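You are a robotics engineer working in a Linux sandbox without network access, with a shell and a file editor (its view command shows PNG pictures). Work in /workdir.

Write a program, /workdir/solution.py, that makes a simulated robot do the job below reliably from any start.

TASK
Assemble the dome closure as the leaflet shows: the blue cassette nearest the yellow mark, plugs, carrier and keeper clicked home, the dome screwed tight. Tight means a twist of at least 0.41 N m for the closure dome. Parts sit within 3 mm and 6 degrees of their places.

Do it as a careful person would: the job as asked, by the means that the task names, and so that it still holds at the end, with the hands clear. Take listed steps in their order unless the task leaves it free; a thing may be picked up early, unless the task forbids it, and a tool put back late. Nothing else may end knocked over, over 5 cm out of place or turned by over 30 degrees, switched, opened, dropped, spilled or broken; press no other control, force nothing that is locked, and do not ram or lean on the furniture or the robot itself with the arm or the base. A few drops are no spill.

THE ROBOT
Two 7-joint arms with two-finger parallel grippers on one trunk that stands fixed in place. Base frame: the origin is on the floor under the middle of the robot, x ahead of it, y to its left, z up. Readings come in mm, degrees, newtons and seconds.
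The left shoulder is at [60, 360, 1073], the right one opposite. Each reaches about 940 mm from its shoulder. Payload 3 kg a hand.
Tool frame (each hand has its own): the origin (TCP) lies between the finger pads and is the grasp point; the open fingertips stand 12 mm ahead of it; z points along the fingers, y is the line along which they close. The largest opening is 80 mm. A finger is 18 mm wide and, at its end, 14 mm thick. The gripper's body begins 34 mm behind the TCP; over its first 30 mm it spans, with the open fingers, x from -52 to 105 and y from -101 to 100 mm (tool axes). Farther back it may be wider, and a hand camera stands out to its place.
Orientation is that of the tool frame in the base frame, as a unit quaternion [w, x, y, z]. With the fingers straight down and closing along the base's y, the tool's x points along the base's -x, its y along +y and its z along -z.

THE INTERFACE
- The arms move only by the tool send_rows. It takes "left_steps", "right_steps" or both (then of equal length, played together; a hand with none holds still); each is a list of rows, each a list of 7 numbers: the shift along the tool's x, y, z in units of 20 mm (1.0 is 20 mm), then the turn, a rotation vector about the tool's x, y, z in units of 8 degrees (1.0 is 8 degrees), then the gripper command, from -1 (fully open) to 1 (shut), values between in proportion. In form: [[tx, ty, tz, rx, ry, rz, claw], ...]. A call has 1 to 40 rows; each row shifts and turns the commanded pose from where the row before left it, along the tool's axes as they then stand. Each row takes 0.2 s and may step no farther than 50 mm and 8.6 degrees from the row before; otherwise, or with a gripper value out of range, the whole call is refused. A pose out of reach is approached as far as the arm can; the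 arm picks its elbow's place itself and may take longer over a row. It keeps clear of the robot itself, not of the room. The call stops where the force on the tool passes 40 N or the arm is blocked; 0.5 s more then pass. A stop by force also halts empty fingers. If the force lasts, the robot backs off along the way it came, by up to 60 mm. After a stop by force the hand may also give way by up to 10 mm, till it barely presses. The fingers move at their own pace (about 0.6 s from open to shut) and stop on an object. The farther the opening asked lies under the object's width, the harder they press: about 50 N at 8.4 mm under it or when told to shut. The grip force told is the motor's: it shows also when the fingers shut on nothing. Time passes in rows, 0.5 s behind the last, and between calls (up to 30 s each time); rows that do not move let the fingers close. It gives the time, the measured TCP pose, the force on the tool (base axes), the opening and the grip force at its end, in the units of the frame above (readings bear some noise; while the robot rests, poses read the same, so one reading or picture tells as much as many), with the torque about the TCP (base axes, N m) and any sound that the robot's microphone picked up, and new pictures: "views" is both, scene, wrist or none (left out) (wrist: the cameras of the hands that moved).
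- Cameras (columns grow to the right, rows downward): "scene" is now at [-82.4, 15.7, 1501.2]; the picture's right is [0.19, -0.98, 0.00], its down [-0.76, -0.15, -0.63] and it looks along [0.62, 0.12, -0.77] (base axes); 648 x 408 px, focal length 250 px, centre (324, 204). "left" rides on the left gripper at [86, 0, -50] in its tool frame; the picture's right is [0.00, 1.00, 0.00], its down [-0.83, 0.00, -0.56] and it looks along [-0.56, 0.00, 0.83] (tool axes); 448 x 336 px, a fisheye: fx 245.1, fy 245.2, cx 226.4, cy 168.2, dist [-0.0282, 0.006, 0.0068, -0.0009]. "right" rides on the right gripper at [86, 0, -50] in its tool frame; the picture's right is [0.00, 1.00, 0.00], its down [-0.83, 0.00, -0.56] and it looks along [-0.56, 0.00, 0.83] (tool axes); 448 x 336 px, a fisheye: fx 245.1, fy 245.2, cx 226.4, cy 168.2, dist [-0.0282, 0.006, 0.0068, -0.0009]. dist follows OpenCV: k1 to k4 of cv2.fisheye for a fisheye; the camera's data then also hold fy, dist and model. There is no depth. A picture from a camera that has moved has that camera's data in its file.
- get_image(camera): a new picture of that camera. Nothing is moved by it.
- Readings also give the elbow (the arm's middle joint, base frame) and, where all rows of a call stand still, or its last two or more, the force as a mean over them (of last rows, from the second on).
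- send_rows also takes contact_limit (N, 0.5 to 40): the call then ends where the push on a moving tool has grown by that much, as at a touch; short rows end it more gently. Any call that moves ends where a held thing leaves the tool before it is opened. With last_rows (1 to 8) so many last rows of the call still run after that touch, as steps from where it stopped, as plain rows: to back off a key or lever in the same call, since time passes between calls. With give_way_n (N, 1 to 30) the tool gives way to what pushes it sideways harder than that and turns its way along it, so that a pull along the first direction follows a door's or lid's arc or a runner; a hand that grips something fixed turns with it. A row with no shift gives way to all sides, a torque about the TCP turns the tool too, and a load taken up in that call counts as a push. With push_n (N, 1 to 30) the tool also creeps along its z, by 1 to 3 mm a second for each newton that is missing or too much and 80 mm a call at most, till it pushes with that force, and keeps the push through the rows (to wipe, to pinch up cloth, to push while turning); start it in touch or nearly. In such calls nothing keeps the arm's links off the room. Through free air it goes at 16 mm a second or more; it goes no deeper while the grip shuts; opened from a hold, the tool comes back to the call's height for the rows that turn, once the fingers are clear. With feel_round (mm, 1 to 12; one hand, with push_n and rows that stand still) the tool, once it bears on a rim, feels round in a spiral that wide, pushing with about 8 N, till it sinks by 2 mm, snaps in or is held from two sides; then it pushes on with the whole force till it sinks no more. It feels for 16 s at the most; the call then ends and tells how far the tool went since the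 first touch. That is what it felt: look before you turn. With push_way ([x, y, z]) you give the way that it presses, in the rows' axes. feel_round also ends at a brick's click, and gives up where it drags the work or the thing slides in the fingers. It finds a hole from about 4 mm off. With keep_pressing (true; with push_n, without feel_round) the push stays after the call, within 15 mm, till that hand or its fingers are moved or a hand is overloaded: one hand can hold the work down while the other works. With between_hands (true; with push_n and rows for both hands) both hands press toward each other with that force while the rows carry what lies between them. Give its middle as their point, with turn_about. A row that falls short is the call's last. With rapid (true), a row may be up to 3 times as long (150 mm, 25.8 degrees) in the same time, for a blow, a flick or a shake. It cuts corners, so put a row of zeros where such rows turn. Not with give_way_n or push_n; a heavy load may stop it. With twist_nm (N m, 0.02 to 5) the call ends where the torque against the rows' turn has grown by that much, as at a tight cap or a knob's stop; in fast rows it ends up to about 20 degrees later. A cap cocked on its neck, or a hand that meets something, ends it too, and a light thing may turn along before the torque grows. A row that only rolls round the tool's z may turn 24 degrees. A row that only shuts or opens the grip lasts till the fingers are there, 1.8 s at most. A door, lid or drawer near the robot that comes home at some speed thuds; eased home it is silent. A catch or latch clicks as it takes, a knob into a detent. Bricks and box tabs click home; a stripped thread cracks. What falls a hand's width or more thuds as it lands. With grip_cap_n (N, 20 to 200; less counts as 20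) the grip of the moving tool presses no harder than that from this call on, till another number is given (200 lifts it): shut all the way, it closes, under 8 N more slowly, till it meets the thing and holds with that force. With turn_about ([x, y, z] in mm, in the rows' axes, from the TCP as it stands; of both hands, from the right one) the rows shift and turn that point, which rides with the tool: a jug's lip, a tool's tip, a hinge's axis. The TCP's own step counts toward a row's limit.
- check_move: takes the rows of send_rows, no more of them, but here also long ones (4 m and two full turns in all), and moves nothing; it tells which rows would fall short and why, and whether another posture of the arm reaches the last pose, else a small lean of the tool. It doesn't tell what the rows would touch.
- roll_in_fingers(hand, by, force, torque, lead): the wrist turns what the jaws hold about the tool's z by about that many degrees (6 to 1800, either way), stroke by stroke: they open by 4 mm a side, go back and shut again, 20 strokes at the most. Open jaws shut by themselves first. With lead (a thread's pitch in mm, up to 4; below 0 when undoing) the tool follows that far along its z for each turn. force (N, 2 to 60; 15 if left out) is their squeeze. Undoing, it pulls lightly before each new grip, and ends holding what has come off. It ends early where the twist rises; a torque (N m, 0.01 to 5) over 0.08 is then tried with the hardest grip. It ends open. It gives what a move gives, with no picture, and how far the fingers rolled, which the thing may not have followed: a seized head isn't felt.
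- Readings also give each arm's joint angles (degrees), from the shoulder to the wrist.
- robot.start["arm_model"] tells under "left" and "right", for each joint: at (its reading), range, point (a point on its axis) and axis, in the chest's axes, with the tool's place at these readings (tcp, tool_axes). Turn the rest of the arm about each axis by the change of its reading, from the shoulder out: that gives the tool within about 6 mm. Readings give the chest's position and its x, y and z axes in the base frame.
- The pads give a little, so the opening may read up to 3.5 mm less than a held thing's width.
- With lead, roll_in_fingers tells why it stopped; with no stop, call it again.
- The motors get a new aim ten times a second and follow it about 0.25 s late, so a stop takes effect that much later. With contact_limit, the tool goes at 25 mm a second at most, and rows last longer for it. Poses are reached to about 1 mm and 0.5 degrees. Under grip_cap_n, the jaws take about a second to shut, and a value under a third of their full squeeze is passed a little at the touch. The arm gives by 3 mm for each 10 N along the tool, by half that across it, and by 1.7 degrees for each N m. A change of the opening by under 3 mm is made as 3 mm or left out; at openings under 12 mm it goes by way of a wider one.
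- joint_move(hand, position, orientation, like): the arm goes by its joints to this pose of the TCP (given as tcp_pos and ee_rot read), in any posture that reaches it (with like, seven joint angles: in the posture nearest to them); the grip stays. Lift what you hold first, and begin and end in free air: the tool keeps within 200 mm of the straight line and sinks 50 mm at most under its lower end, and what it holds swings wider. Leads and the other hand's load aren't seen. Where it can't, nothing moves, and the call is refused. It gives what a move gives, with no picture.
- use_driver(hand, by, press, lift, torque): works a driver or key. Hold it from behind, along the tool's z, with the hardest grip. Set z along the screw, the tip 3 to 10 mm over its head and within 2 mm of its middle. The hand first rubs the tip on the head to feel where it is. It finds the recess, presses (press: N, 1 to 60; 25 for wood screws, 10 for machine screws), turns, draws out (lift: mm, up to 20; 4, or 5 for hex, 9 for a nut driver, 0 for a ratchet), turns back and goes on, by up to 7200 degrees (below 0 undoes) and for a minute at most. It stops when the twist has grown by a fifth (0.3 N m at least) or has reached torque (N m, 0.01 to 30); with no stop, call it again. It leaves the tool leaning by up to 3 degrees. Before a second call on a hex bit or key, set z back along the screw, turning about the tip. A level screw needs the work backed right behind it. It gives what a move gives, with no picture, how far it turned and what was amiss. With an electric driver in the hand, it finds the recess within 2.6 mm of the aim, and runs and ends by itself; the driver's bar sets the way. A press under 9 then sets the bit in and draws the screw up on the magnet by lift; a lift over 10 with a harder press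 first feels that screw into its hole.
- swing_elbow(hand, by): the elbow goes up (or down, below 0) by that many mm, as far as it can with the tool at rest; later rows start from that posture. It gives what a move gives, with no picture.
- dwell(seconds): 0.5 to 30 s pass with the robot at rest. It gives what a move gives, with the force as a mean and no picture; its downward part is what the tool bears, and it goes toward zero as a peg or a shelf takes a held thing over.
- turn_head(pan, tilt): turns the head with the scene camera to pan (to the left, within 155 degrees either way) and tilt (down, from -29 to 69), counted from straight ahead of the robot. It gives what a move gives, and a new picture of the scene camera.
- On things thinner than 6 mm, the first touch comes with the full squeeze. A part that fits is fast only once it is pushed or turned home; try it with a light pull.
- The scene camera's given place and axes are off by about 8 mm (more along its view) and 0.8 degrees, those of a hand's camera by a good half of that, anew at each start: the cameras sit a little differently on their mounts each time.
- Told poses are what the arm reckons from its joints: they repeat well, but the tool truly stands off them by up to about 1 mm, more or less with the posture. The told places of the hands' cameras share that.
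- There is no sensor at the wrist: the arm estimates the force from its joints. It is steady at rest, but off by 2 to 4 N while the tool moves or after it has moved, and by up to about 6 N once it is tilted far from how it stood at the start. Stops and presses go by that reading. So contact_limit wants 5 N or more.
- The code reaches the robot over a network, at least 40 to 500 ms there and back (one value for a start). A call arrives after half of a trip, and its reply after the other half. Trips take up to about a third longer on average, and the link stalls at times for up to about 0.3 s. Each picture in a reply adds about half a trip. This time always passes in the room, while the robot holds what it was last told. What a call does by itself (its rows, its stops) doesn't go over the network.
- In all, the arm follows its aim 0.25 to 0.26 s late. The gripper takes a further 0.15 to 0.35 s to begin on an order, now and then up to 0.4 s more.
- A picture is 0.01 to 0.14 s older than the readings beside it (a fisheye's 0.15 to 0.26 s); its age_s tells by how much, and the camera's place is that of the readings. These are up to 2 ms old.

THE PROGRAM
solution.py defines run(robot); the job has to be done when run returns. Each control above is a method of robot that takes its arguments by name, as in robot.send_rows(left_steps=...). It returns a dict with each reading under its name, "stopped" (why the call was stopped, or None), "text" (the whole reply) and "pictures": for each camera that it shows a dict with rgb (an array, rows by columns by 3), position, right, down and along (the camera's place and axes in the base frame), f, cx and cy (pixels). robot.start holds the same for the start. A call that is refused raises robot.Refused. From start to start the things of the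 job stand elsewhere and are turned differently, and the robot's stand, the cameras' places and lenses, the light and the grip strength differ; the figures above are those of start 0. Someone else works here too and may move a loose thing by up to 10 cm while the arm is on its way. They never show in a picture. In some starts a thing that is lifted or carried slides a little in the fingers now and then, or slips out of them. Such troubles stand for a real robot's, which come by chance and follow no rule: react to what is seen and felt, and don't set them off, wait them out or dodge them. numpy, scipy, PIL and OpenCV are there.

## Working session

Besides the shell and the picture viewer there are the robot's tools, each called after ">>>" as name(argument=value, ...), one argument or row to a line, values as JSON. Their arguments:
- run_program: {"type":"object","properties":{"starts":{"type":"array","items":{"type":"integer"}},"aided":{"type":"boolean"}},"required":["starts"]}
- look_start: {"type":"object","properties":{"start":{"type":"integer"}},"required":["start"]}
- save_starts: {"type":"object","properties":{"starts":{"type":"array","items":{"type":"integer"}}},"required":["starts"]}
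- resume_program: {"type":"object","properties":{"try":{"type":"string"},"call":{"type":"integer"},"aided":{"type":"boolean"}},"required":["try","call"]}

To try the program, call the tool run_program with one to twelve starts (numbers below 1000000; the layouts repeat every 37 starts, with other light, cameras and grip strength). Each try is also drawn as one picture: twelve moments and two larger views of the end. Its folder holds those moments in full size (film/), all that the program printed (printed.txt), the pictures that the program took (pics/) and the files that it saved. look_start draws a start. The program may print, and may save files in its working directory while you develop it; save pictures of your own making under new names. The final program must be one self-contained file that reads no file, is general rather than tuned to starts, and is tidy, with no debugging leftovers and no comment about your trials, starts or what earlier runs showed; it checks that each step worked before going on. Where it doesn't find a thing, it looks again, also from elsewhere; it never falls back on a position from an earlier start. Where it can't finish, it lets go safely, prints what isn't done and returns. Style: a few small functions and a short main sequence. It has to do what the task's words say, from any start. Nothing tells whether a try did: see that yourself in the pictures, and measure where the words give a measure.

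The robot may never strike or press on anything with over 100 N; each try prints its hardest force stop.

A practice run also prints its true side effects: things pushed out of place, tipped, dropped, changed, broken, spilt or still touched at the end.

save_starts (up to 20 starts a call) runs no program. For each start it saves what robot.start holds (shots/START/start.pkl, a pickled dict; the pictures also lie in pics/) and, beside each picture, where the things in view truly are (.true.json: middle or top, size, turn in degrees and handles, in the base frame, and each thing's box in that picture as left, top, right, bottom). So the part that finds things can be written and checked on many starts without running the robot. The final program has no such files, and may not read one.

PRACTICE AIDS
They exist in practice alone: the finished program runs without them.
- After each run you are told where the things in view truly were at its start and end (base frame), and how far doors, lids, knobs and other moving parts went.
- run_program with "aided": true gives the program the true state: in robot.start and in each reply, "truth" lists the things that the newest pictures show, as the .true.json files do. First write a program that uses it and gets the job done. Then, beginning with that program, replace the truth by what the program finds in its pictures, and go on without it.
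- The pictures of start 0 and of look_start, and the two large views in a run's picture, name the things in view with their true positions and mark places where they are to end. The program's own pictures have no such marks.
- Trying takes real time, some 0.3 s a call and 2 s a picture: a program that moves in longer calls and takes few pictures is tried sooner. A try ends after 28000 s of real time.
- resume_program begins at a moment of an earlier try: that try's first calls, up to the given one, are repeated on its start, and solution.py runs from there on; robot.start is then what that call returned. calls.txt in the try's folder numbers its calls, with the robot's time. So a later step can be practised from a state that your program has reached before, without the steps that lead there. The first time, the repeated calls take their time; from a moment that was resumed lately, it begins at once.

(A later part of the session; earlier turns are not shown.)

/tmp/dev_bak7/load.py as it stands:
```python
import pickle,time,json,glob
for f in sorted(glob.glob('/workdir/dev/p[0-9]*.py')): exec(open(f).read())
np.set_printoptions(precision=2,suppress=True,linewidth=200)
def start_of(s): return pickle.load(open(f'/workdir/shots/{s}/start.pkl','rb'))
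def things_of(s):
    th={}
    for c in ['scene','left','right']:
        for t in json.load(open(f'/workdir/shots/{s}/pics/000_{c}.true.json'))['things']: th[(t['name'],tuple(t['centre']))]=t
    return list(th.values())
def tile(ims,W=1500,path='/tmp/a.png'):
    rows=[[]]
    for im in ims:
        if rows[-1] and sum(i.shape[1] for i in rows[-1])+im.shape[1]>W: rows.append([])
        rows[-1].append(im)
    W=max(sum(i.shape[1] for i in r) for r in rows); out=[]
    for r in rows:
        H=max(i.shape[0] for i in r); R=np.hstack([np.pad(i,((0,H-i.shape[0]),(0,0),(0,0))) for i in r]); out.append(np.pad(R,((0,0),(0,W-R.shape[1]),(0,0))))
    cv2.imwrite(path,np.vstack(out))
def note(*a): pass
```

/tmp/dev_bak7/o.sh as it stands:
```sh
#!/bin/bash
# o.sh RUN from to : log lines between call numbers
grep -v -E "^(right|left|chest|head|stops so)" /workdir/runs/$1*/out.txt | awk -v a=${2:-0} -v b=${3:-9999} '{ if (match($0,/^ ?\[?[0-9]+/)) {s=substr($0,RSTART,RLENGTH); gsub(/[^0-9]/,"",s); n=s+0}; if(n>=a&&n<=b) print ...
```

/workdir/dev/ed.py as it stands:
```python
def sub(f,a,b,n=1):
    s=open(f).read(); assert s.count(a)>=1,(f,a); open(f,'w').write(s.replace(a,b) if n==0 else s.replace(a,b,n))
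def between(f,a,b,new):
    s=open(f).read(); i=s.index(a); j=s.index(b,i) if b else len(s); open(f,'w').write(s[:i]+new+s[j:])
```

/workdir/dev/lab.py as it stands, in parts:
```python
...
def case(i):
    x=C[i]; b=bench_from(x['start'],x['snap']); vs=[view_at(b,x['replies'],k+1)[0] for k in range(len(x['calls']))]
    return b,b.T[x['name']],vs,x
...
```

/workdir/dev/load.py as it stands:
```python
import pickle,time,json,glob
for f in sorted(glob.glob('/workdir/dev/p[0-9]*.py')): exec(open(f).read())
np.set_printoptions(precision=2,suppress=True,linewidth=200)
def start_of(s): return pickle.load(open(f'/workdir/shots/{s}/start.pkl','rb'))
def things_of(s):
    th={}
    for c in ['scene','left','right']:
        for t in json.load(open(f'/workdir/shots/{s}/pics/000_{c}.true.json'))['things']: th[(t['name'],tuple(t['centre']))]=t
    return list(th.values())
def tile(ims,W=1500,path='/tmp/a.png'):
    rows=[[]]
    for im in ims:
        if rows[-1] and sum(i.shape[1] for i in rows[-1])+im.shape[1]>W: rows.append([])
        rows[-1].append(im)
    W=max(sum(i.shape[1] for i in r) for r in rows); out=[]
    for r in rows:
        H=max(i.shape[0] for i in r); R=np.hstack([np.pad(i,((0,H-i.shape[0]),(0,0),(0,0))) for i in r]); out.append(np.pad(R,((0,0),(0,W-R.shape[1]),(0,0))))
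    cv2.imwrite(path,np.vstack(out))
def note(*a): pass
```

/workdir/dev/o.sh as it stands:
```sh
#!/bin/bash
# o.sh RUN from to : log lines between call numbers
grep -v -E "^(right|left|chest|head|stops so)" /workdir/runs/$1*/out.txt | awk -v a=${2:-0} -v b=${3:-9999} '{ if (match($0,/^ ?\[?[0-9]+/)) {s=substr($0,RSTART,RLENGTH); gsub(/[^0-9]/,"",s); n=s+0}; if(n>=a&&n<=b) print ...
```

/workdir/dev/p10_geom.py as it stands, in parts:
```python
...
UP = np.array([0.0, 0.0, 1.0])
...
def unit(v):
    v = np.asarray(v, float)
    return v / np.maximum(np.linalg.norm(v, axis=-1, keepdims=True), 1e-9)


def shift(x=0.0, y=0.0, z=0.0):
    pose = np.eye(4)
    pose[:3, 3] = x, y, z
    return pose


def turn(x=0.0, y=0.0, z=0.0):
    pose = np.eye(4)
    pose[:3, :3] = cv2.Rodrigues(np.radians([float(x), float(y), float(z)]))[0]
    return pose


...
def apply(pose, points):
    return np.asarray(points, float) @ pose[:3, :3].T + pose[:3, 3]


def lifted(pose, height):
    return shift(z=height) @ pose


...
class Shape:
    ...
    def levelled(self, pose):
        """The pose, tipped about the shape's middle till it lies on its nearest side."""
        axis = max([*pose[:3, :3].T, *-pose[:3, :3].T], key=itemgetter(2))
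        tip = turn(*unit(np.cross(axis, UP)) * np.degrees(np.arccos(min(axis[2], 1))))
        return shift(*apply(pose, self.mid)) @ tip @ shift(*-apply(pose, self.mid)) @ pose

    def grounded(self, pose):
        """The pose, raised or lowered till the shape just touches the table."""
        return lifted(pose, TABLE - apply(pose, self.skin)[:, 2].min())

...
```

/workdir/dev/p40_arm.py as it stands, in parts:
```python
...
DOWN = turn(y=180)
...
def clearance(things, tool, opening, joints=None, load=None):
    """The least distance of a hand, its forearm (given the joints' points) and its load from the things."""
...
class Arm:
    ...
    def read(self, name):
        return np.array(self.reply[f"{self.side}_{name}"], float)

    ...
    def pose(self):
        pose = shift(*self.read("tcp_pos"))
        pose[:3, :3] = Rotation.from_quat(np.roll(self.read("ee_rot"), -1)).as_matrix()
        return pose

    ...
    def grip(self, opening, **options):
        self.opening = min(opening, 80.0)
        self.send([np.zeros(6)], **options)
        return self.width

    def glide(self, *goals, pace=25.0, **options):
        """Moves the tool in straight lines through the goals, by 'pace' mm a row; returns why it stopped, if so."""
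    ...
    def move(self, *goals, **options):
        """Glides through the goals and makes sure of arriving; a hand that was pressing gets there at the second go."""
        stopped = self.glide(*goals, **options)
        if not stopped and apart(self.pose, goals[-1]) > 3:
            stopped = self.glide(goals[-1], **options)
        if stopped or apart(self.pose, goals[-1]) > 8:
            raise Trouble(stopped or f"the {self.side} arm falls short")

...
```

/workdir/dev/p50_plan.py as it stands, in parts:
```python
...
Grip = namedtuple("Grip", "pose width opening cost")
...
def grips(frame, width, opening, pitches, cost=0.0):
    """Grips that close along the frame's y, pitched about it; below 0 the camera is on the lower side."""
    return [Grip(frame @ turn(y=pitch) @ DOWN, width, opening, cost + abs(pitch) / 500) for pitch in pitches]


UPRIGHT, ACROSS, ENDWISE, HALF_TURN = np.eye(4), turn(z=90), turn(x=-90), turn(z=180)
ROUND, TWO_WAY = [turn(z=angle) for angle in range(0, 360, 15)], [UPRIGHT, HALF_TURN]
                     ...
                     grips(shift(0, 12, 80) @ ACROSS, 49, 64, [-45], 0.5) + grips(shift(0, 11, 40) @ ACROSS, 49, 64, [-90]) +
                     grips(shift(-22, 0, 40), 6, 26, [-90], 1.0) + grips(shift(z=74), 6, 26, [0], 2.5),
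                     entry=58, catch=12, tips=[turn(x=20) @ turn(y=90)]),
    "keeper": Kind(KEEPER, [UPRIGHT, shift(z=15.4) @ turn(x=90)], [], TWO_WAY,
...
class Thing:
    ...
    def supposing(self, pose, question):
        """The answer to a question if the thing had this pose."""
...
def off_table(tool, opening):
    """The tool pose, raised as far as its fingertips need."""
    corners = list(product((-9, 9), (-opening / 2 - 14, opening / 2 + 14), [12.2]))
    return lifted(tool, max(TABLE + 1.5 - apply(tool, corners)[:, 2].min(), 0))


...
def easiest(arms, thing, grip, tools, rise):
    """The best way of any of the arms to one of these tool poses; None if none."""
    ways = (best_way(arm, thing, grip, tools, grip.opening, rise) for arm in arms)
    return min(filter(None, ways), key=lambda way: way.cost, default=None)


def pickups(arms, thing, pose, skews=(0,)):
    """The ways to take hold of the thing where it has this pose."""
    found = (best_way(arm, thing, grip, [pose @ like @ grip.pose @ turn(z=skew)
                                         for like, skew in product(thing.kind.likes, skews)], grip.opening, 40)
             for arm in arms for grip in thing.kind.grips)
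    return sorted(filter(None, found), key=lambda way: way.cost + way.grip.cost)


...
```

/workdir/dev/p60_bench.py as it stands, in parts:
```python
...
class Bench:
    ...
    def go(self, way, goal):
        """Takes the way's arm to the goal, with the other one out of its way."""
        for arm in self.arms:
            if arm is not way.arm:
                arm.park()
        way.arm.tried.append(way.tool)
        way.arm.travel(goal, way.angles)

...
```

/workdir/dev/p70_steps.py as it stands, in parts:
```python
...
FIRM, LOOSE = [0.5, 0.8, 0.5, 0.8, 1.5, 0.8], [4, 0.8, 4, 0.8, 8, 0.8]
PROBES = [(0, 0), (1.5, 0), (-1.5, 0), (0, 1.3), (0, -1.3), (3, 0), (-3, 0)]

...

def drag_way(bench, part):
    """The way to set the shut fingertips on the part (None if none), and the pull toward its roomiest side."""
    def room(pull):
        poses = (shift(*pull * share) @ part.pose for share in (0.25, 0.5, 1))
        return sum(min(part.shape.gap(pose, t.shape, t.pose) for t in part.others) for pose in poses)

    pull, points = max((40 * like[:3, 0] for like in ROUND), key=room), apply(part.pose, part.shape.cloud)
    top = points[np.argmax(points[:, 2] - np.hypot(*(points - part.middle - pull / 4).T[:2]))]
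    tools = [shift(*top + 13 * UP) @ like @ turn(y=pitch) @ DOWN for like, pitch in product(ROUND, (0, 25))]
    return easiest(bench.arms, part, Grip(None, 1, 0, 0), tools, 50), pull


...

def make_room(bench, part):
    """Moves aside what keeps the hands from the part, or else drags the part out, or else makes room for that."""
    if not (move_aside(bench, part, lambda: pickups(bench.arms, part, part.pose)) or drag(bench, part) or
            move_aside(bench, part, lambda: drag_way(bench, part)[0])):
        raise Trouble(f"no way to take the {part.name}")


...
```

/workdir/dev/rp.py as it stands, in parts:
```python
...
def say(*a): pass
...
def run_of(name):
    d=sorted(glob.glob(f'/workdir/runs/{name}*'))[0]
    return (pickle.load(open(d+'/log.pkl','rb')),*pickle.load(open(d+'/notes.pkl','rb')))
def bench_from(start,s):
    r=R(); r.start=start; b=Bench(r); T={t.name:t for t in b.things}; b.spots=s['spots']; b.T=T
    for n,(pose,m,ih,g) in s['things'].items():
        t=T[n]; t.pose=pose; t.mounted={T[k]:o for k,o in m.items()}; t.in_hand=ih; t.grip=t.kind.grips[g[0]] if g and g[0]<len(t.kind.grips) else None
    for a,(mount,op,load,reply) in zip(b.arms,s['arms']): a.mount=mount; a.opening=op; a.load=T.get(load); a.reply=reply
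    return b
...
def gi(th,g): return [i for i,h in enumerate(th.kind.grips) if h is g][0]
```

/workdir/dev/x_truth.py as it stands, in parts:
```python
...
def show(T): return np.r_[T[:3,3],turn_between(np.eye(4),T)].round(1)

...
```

```bash
cd /workdir/dev; export OMP_NUM_THREADS=1 OPENBLAS_NUM_THREADS=1; cp ../final_v1.py ../solution.py; ./o.sh 049_start1005 0 9999 400 | grep -v loose | head -60
```

```text
[('closure base', [688.0, 65.0, 766.0], 0), ('blue splice cassette', [512.0, 178.0, 788.0], 0), ('orange splice cassette', [573.0, 131.0, 747.0], 90), ('green splice cassette', [696.0, 71.0, 834.0], 0), ('sealing ring', [688.0, 65.0, 768.0], 0), ('port plug', [710.0, 84.0, 795.0], 0), ('port plug', [667.0, 46.0, 795.0], 0), ('cassette carrier', [689.0, 65.0, 818.0], 0), ('cassette keeper', [538.0,
 38 orange cassette found q0.47 n381 [3. -6.1 -6.9 -0. -1.7 0. ] E[2. 1. -4.]
 38 orange cassette fallen c0.54 36/49 q0.69 n439 [534.7 126.9 748.7 -65.7 70.3 -56.8] E[1. 0. 1.]
 38 DRAG orange cassette [-20. -34.64 0. ] True
[46] dragged [550.3 87.6 755.2] F[3. 0. 2.] w0.0 
 83 orange cassette found q0.58 n455 [-2.4 -0.8 -0. -0.2 -1.1 -0. ] E[-0. 0. 1.]
 83 orange cassette fallen c0.44 0/49 q0.59 n455 [611.3 136.4 747.9 -57.3 -78.6 67.2] E[-0. 0. 1.]
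 83 DRAG orange cassette [-20. -34.64 0. ] True
[91] dragged [548. 87.7 759.1] F[2. -0. 3.] w0.0 
 118 orange cassette found q0.50 n456 [-3.1 0. -0. -0. 0.1 -0. ] E[-1. -1. 1.]
 118 orange cassette fallen c0.47 3/49 q0.58 n435 [608.2 136.4 748.3 -60.5 -80.2 66.4] E[-1. -0. -1.]
 118 DRAG orange cassette [-20. -34.64 0. ] True
[126] dragged [543.4 87.7 755.3] F[2. -2. 1.] w0.0 
 157 orange cassette found q0.62 n425 [-0.9 0.2 0. 0. -0.2 -0. ] E[-1. -0. -2.]
 157 orange cassette fallen c0.52 33/49 q0.62 n477 [607.1 136.6 747.8 -57.8 -78.7 67.1] E[-1. -0. -0.]
 157 DRAG orange cassette [-20. -34.64 0. ] True
[174] dragged [546.2 88.3 759.3] F[4. -3. 6.] w0.0 
```

```bash
cd /workdir/dev; export OMP_NUM_THREADS=1 OPENBLAS_NUM_THREADS=1; python - <<'E'
exec(open('/workdir/dev/rp.py').read())
L,start,N=run_of('049_start1005')
for c in list(range(42,48))+list(range(87,93)):
    n,k,r=L[c-1]; s='left' if 'left_steps' in k or k.get('hand')=='left' else 'right'
    print(c,n,s,len(k.get(s+'_steps',[])),{a:v for a,v in k.items() if a in('push_n','contact_limit')},r['t'],r[s+'_tcp_pos'],r[s+'_contact_force'],r[s+'_width'],(r['stopped'] or '')[:50],[l[:230] for l in r['text'].split('\n') if 'push' in l or 'crept' in l])
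E
grep -h -B3 -A6 " DRAG" ../runs/04[123]_*/out.txt | grep -E "DRAG|dragged|fallen" | cut -c1-120 | head -60
```

```text
42 joint_move right 0 {} 944.3 [569.2, 123.0, 813.0] [2.0, -0.3, -0.8] 79.7  []
43 send_rows right 1 {'contact_limit': 12} 945.1 [570.2, 122.7, 812.3] [2.8, -1.3, 0.1] 79.7  []
44 send_rows right 1 {} 946.6 [570.2, 122.8, 812.6] [1.8, -1.6, 0.4] 0.0  []
45 send_rows right 15 {'contact_limit': 6} 950.3 [570.2, 122.6, 763.5] [2.7, -1.2, 1.3] 0.0 stopped in row 15 (right hand): the force on the t []
46 send_rows right 11 {'push_n': 8} 953.1 [550.3, 87.6, 755.2] [2.8, 0.2, 2.5] 0.0  []
47 send_rows right 6 {} 955.0 [549.9, 86.6, 813.3] [-0.3, -0.7, -1.8] 0.0  []
87 joint_move left 0 {} 1044.6 [566.9, 122.3, 812.1] [0.5, 1.4, -1.8] 79.7  []
88 send_rows left 1 {'contact_limit': 12} 1045.4 [567.5, 123.0, 812.3] [0.0, 0.7, -1.8] 79.7  []
89 send_rows left 1 {} 1047.1 [567.5, 123.0, 812.2] [0.1, 0.8, -1.9] 0.0  []
90 send_rows left 15 {'contact_limit': 6} 1050.6 [567.4, 122.7, 766.0] [-0.6, 0.8, -1.4] 0.0 stopped in row 14 (left hand): the force on the to []
91 send_rows left 10 {'push_n': 8} 1053.2 [548.0, 87.7, 759.1] [2.3, -0.4, 3.1] 0.0  []
92 send_rows left 6 {} 1055.1 [548.0, 88.7, 817.5] [0.1, -0.2, -2.4] 0.0  []
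 554 blue cassette fallen c0.82 0/32 q0.76 n454 [588.  156.5 755.4  78.2 -45.    3.7] E[ 1.  0. -1.]
 554 DRAG blue cassette [-40.   0.   0.] [560.9 121.4 753.6]
[572] dragged [523.2 122.2 758.3] F[ 2. -2. -1.] w0.3 the force on the tool passed i
 603 blue cassette fallen c0.75 4/33 q0.90 n457 [ 563.8  161.8  742.9  -19.5 -117.7  117.4] E[-1. -0. -0.]
 515 green cassette fallen c0.53 4/32 q0.66 n457 [715.8 112.3 753.9  20.8 -99.1 -77.4] E[-0.  0. -1.]
 515 DRAG green cassette [-38.64 -10.35   0.  ] True
[533] dragged [640.8 124.9 757.3] F[9. 2. 9.] w0.0 
 571 green cassette fallen c0.52 2/33 q0.67 n432 [628.8 155.  741.3  83.7  38.6  38.9] E[-1.  0. -2.]
 571 DRAG green cassette [40.  0.  0.] True
[578] dragged [708.3 127.5 758.3] F[-6.  2.  9.] w0.0 
 610 green cassette fallen c0.58 23/33 q0.75 n453 [651.4 156.4 741.3  84.1  38.   37.9] E[ 0.  0. -2.]
 610 DRAG green cassette [-40.   0.   0.] True
[620] dragged [634.8 130.  758.5] F[12.  6.  9.] w0.0 
 667 green cassette fallen c0.55 3/33 q0.76 n440 [632.  154.6 741.5  84.6  36.1  36.1] E[-0. -0. -1.]
 667 DRAG green cassette [40.  0.  0.] True
[684] dragged [692.5 128.  757.4] F[-6. -0.  7.] w0.0 right hand out of reach, approached as far as the arm can: row 7 (
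 725 green cassette fallen c0.58 4/33 q0.65 n429 [ 647.   157.2  741.9  -42.2  100.1 -100.8] E[ 0.  0. -1.]
 725 DRAG green cassette [-40.   0.   0.] True
[743] dragged [628.  128.2 757.6] F[8. 0. 8.] w0.0 
 772 green cassette fallen c0.38 0/33 q0.63 n357 [ 620.   155.7  741.6  -41.3  101.8 -100.7] E[-0. -1. -2.]
 772 DRAG green cassette [40.  0.  0.] True
[790] dragged [698.1 128.9 757.9] F[-6.  6.  6.] w0.0 
 819 green cassette fallen c0.47 1/33 q0.77 n429 [643.1 156.8 741.4  85.2  34.4  34.4] E[-0.  0. -2.]
 819 DRAG green cassette [40.  0.  0.] True
[825] dragged [721.3 127.3 758.2] F[-6.  4. 11.] w0.0 
 853 green cassette fallen c0.45 7/33 q0.61 n430 [ 723.    99.5  742.5   40.9 -101.6 -101.6] E[-1.  1. -0.]
 1202 orange cassette fallen c0.40 28/33 q0.63 n511 [ 601.9  240.2  749.9   10.4  117.9 -111.6] E[-2. -0.  0.]
 1202 DRAG orange cassette [-38.64 -10.35   0.  ] True
[1210] dragged [559.8 187.7 752.2] F[2. 2. 1.] w0.0 
 1253 orange cassette fallen c0.51 8/33 q0.63 n455 [ 601.6  236.7  748.1    3.7  121.6 -118.8] E[ 0. -1. -1.]
 1253 DRAG orange cassette [-38.64 -10.35   0.  ] True
[1270] dragged [557.9 184.7 753.7] F[1. 1. 5.] w0.0 
 1312 orange cassette fallen c0.28 7/33 q0.70 n513 [583.  155.2 763.7 -64.6 -72.1 -64.6] E[-0. -0. -1.]
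 641 blue cassette fallen c0.78 27/33 q0.86 n455 [517.6 224.6 743.4 -51.4  91.8 -91.8] E[ 1. -0.  0.]
 641 DRAG blue cassette [34.64 20.    0.  ] True
[648] dragged [594.3 228.4 758. ] F[-7. -2. 10.] w0.0 
 692 blue cassette fallen c0.76 25/33 q0.93 n513 [538.  234.8 742.7 -51.1  92.1 -92.1] E[ 1. -0. -0.]
 481 green cassette fallen c0.36 18/33 q0.62 n401 [ 590.   136.7  748.8  -10.9   17.9 -116.4] E[ 1. -1. -0.]
 481 DRAG green cassette [10.35 38.64  0.  ] False
 522 green cassette fallen c0.20 2/33 q0.66 n301 [ 611.   126.9  823.8   85.1 -143.6  -25.5] E[-2.  1. -1.]
 522 DRAG green cassette [-34.64  20.     0.  ] False
 565 green cassette fallen c0.17 26/33 q0.59 n281 [ 590.3  138.4  748.2  -10.3   18.3 -116.3] E[ 1.  0. -1.]
 565 DRAG green cassette [10.35 38.64  0.  ] False
 612 green cassette fallen c0.27 2/33 q0.60 n363 [ 610.9  126.2  824.5   88.2 -144.4  -22.5] E[ 0. -0. -1.]
 612 DRAG green cassette [10.35 38.64  0.  ] False
 655 green cassette fallen c0.22 0/33 q0.66 n392 [ 611.2  126.   824.1   88.  -144.3  -22.2] E[ 0. -1. -1.]
 655 DRAG green cassette [10.35 38.64  0.  ] False
 720 green cassette fallen c0.35 0/33 q0.61 n378 [ 611.1  126.1  824.1   88.8 -144.4  -21.8] E[ 1. -1. -1.]
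 720 DRAG green cassette [10.35 38.64  0.  ] False
 764 green cassette fallen c0.26 4/33 q0.74 n341 [ 611.3  126.3  824.1   88.  -144.2  -22.4] E[ 0. -0. -1.]
 764 DRAG green cassette [10.35 38.64  0.  ] False
 808 green cassette fallen c0.19 32/33 q0.76 n246 [ 611.   126.9  824.    87.9 -144.3  -22.4] E[-0.  0. -1.]
 808 DRAG green cassette [10.35 38.64  0.  ] False
 851 green cassette fallen c0.25 8/33 q0.58 n349 [ 611.   125.8  823.8   87.9 -144.1  -22.4] E[-0. -1. -1.]
 851 DRAG green cassette [10.35 38.64  0.  ] False
 902 green cassette fallen c0.30 8/33 q0.60 n437 [ 591.2  136.6  753.   -11.4   17.6 -116. ] E[ 2. -1.  4.]
 902 DRAG green cassette [-40.   0.   0.] True
[908] dragged [570.1 123.  842.2] F[ 1.  3. 10.] w0.0 
 957 green cassette fallen c0.47 30/32 q0.71 n477 [606.5 129.7 756.3 -58.6 -34.3  54.8] E[1. 0. 0.]
 1282 blue cassette fallen c0.82 3/33 q0.86 n441 [670.6  34.8 743.5 -79.4 -50.4  50.4] E[0. 1. 0.]
```

```bash
cd /workdir/dev; export OMP_NUM_THREADS=1 OPENBLAS_NUM_THREADS=1; python - <<'E'
from ed import *
between('p70_steps.py','def drag_way(','def make_room(','''def pulls(bench, part):
    """The best level moves that take the part to a roomier place, into nothing and not far out."""
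    def gap(pull):
        return min(part.shape.gap(shift(*pull) @ part.pose, t.shape, t.pose, 30) for t in part.others)

    def merit(pull):
        squeeze = min(gap(pull * share) - min(gap(0 * pull), 1) for share in (0.1, 0.25, 0.45, 0.7))
        stray = np.linalg.norm(bench.spots - (part.middle + pull)[:2], axis=1).min()
        return gap(pull) + 8 * min(squeeze, 0) - 0.1 * np.linalg.norm(pull) - 0.3 * stray

    moves = np.array([far * like[:3, 0] for far, like in product((40, 75), ROUND)])
    merits = np.array([merit(pull) for pull in moves])
    return moves[np.argsort(-merits)[:np.sum(merits > merits.max() - 20)]]


def behind(part, pull, aside):
    """Poses of the shut fingers just behind the part, from which they push it along the pull."""
    frame = shift(*part.middle + 10 * UP) @ turn(z=np.degrees(np.arctan2(pull[1], pull[0])))
    for heading in (0, 90, 180, 270):
        row = (off_table(frame @ shift(-back, aside) @ turn(z=heading) @ DOWN, 0) for back in range(15, 250, 2))
        tool = next(tool for tool in row if clearance([part], tool, 0) > 2)
        if all(clearance(part.others, shift(*pull * share) @ tool, 0) > 0 for share in (0.3, 0.6, 1)):
            yield tool


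def drag_way(bench, part):
    """A way to set the shut fingertips behind the part or else on it (None if none), and where to move it."""
    moves, points = pulls(bench, part), apply(part.pose, part.shape.cloud)
    for aside, pull in product(np.array([0, 0.6, -0.6]) * part.shape.half.max(), moves):
        way = easiest(bench.arms, part, BEHIND, list(behind(part, pull, aside)), 50)
        if way and way.cost < 2.5:
            return way, pull
    top = points[np.argmax(points[:, 2] - np.hypot(*(points - part.middle - 10 * unit(moves[0])).T[:2]))]
    tools = [shift(*top + 13 * UP) @ like @ turn(y=pitch) @ DOWN for like, pitch in product(ROUND, (0, 25))]
    return easiest(bench.arms, part, ON_TOP, tools, 50), moves[0]


def drag(bench, part):
    """Moves the part along with the fingertips; returns whether there is a way to."""
    way, pull = drag_way(bench, part)
    note('DRAG', part.name, pull, way and ('behind' if way.grip is BEHIND else 'top', show(way.tool)))
    if way:
        arm, part.astray, part.misses = way.arm, True, 0
        bench.go(way, lifted(way.tool, 50))
        arm.grip(0)
        if way.grip is ON_TOP:
            arm.glide(lifted(way.tool, -8), pace=4, contact_limit=6)
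            arm.glide(shift(*pull) @ arm.pose, pace=4, push_n=8, push_way=(-arm.pose[2, :3]).tolist())
        else:
            arm.glide(way.tool, shift(*pull) @ way.tool, pace=4, contact_limit=10)
        say(arm, 'dragged')
        arm.move(lifted(arm.pose, 60), pace=10)
        part.pose = shift(*pull / 2) @ part.pose
    return bool(way)


''')
sub('p70_steps.py','''PROBES = [''','''BEHIND, ON_TOP = Grip(None, 1, 0, 0), Grip(None, 1, 0, 1)
PROBES = [''')
sub('p50_plan.py','''                     grips(shift(-22, 0, 40), 6, 26, [-90], 1.0) + grips(shift(z=74), 6, 26, [0], 2.5),
''','''                     grips(shift(-22, 0, 40), 6, 26, [-90], 1.0) + grips(shift(z=74), 6, 26, [0], 2.5) +
                     grips(shift(0, 11, 70) @ ACROSS, 49, 60, [-90], 0.6),
''')
E
cat > z2.py <<'E'
exec(open('/workdir/dev/lab.py').read())
P={**pickle.load(open('/tmp/z1_a.pkl','rb')),**pickle.load(open('/tmp/z1_b.pkl','rb'))}
def note(*a): pass
def test(i,b,t):
    t0=time.time(); picks=pickups(b.arms,t,t.pose); way,pull=drag_way(b,t)
    after=t.supposing(t.shape.grounded(t.shape.levelled(shift(*pull)@t.pose)),lambda:len(pickups(b.arms,t,t.pose)))
    print(i,t.name,'picks',[gi(t,p.grip) for p in picks],pull.round(),way and ('behind' if way.grip is BEHIND else 'top',round(float(way.cost),1),(way.tool[:3,3]-t.middle).round()),'after',after,f'{time.time()-t0:.0f}s',flush=True)
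for i in [2,17,21,26,31,33,36,38,39,40,45,48]:
    b,t,vs,x=case(i); t.pose=P[i]; test(i,b,t)
for run,n,name in (('042_start131',526,'green cassette'),('049_start1005',38,'orange cassette'),('043_start140',481,'green cassette')):
    L,start,N=run_of(run); b=bench_from(start,[s for r,s in N if s['n']==n][-1]); test(run,b,b.T[name])
E
python z2.py
```

```text
2 blue cassette picks [] [-38. -65.   0.] ('behind', 0.3, array([49., 37., 10.])) after 5 6s
17 second plug picks [] [-35.  20.   0.] ('behind', 0.7, array([ 20., -19.,  10.])) after 2 3s
21 second plug picks [] [ -0. -75.   0.] ('behind', 0.8, array([ 0., 29., 10.])) after 14 5s
26 blue cassette picks [] [ 19. -72.   0.] ('behind', 0.4, array([-40.,  57.,  10.])) after 4 3s
31 green cassette picks [] [ 35. -20.   0.] ('behind', 0.5, array([-44.,  26.,  11.])) after 2 2s
33 blue cassette picks [] [10. 39.  0.] ('behind', 1.4, array([-38., -51.,  10.])) after 0 2s
36 first plug picks [] [ 20. -35.   0.] ('behind', 0.7, array([-21.,  24.,  10.])) after 5 5s
38 green cassette picks [] [ -0. -40.   0.] ('top', 0.2, array([  0., -10.,  16.])) after 2 5s
39 orange cassette picks [6] [-20. -35.   0.] ('behind', 0.4, array([28., 49., 10.])) after 0 3s
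40 blue cassette picks [] [-38. -65.   0.] ('behind', 0.2, array([32., 55., 10.])) after 3 2s
45 green cassette picks [] [ -0. -40.   0.] ('behind', 0.3, array([ 0., 51., 10.])) after 0 2s
48 second plug picks [] [20. 35.  0.] None after 4 8s
042_start131 green cassette picks [] [35. 20.  0.] ('behind', 0.2, array([-65., -10.,  10.])) after 0 5s
049_start1005 orange cassette picks [] [-35. -20.   0.] ('behind', 0.2, array([56., 33., 10.])) after 0 4s
043_start140 green cassette picks [] [-53.  53.   0.] ('behind', 0.7, array([ 19., -53.,  10.])) after 7 6s
```

```bash
cd /workdir; ls; cmp solution.py final_v1.py && echo same; wc -l final_v1.py; ls dev | head -100; ls -d */ | head -80
```

```text
bak
bak11
bak8
bak9
dev
final_v1.py
pics
runs
shots
solution.py
start0
tab.py
same
1649 final_v1.py
build.sh
c1.py
c2.py
c3.py
cl.py
e1.py
e2.py
e3.py
e4.py
ed.py
f1.py
f2.py
f3.py
f4.py
f5.py
f6.py
fake.py
final.py
h1.py
h2.py
h3.py
h4.py
kin0.py
lab.py
labcases.pkl
lg.py
lib0.py
load.py
m1.pkl
m1.py
m2.py
m3.pkl
m3.py
m4.py
m5.py
meas.py
mkr2.py
mkres.py
mksv.py
o.sh
p00_head.py
p10_geom.py
p20_parts.py
p30_vision.py
p40_arm.py
p50_plan.py
p55_find.py
p57_fallen.py
p60_bench.py
p70_steps.py
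p80_screw.py
pv.py
q1.py
q2.py
rp.py
sh2.py
sheet.py
surveys.pkl
sv.py
sv2.py
t1.py
t10.py
t11.py
t12.py
t13.py
t2.py
t3.py
t4.py
t5.py
t6.py
t7.py
t8.py
t9.py
tans.pkl
u1.py
u2.py
u3.py
u4.py
u5.py
u6.py
u7.py
u8.py
u9.py
v1.py
v2.py
v3.py
v4.py
v5.py
v6.py
vis0.py
w1.py
w10.py
w11.py
w12.py
w13.py
w2.py
w3.py
w4.py
w5.py
w6.py
bak/
bak11/
bak8/
bak9/
dev/
pics/
runs/
shots/
start0/
```

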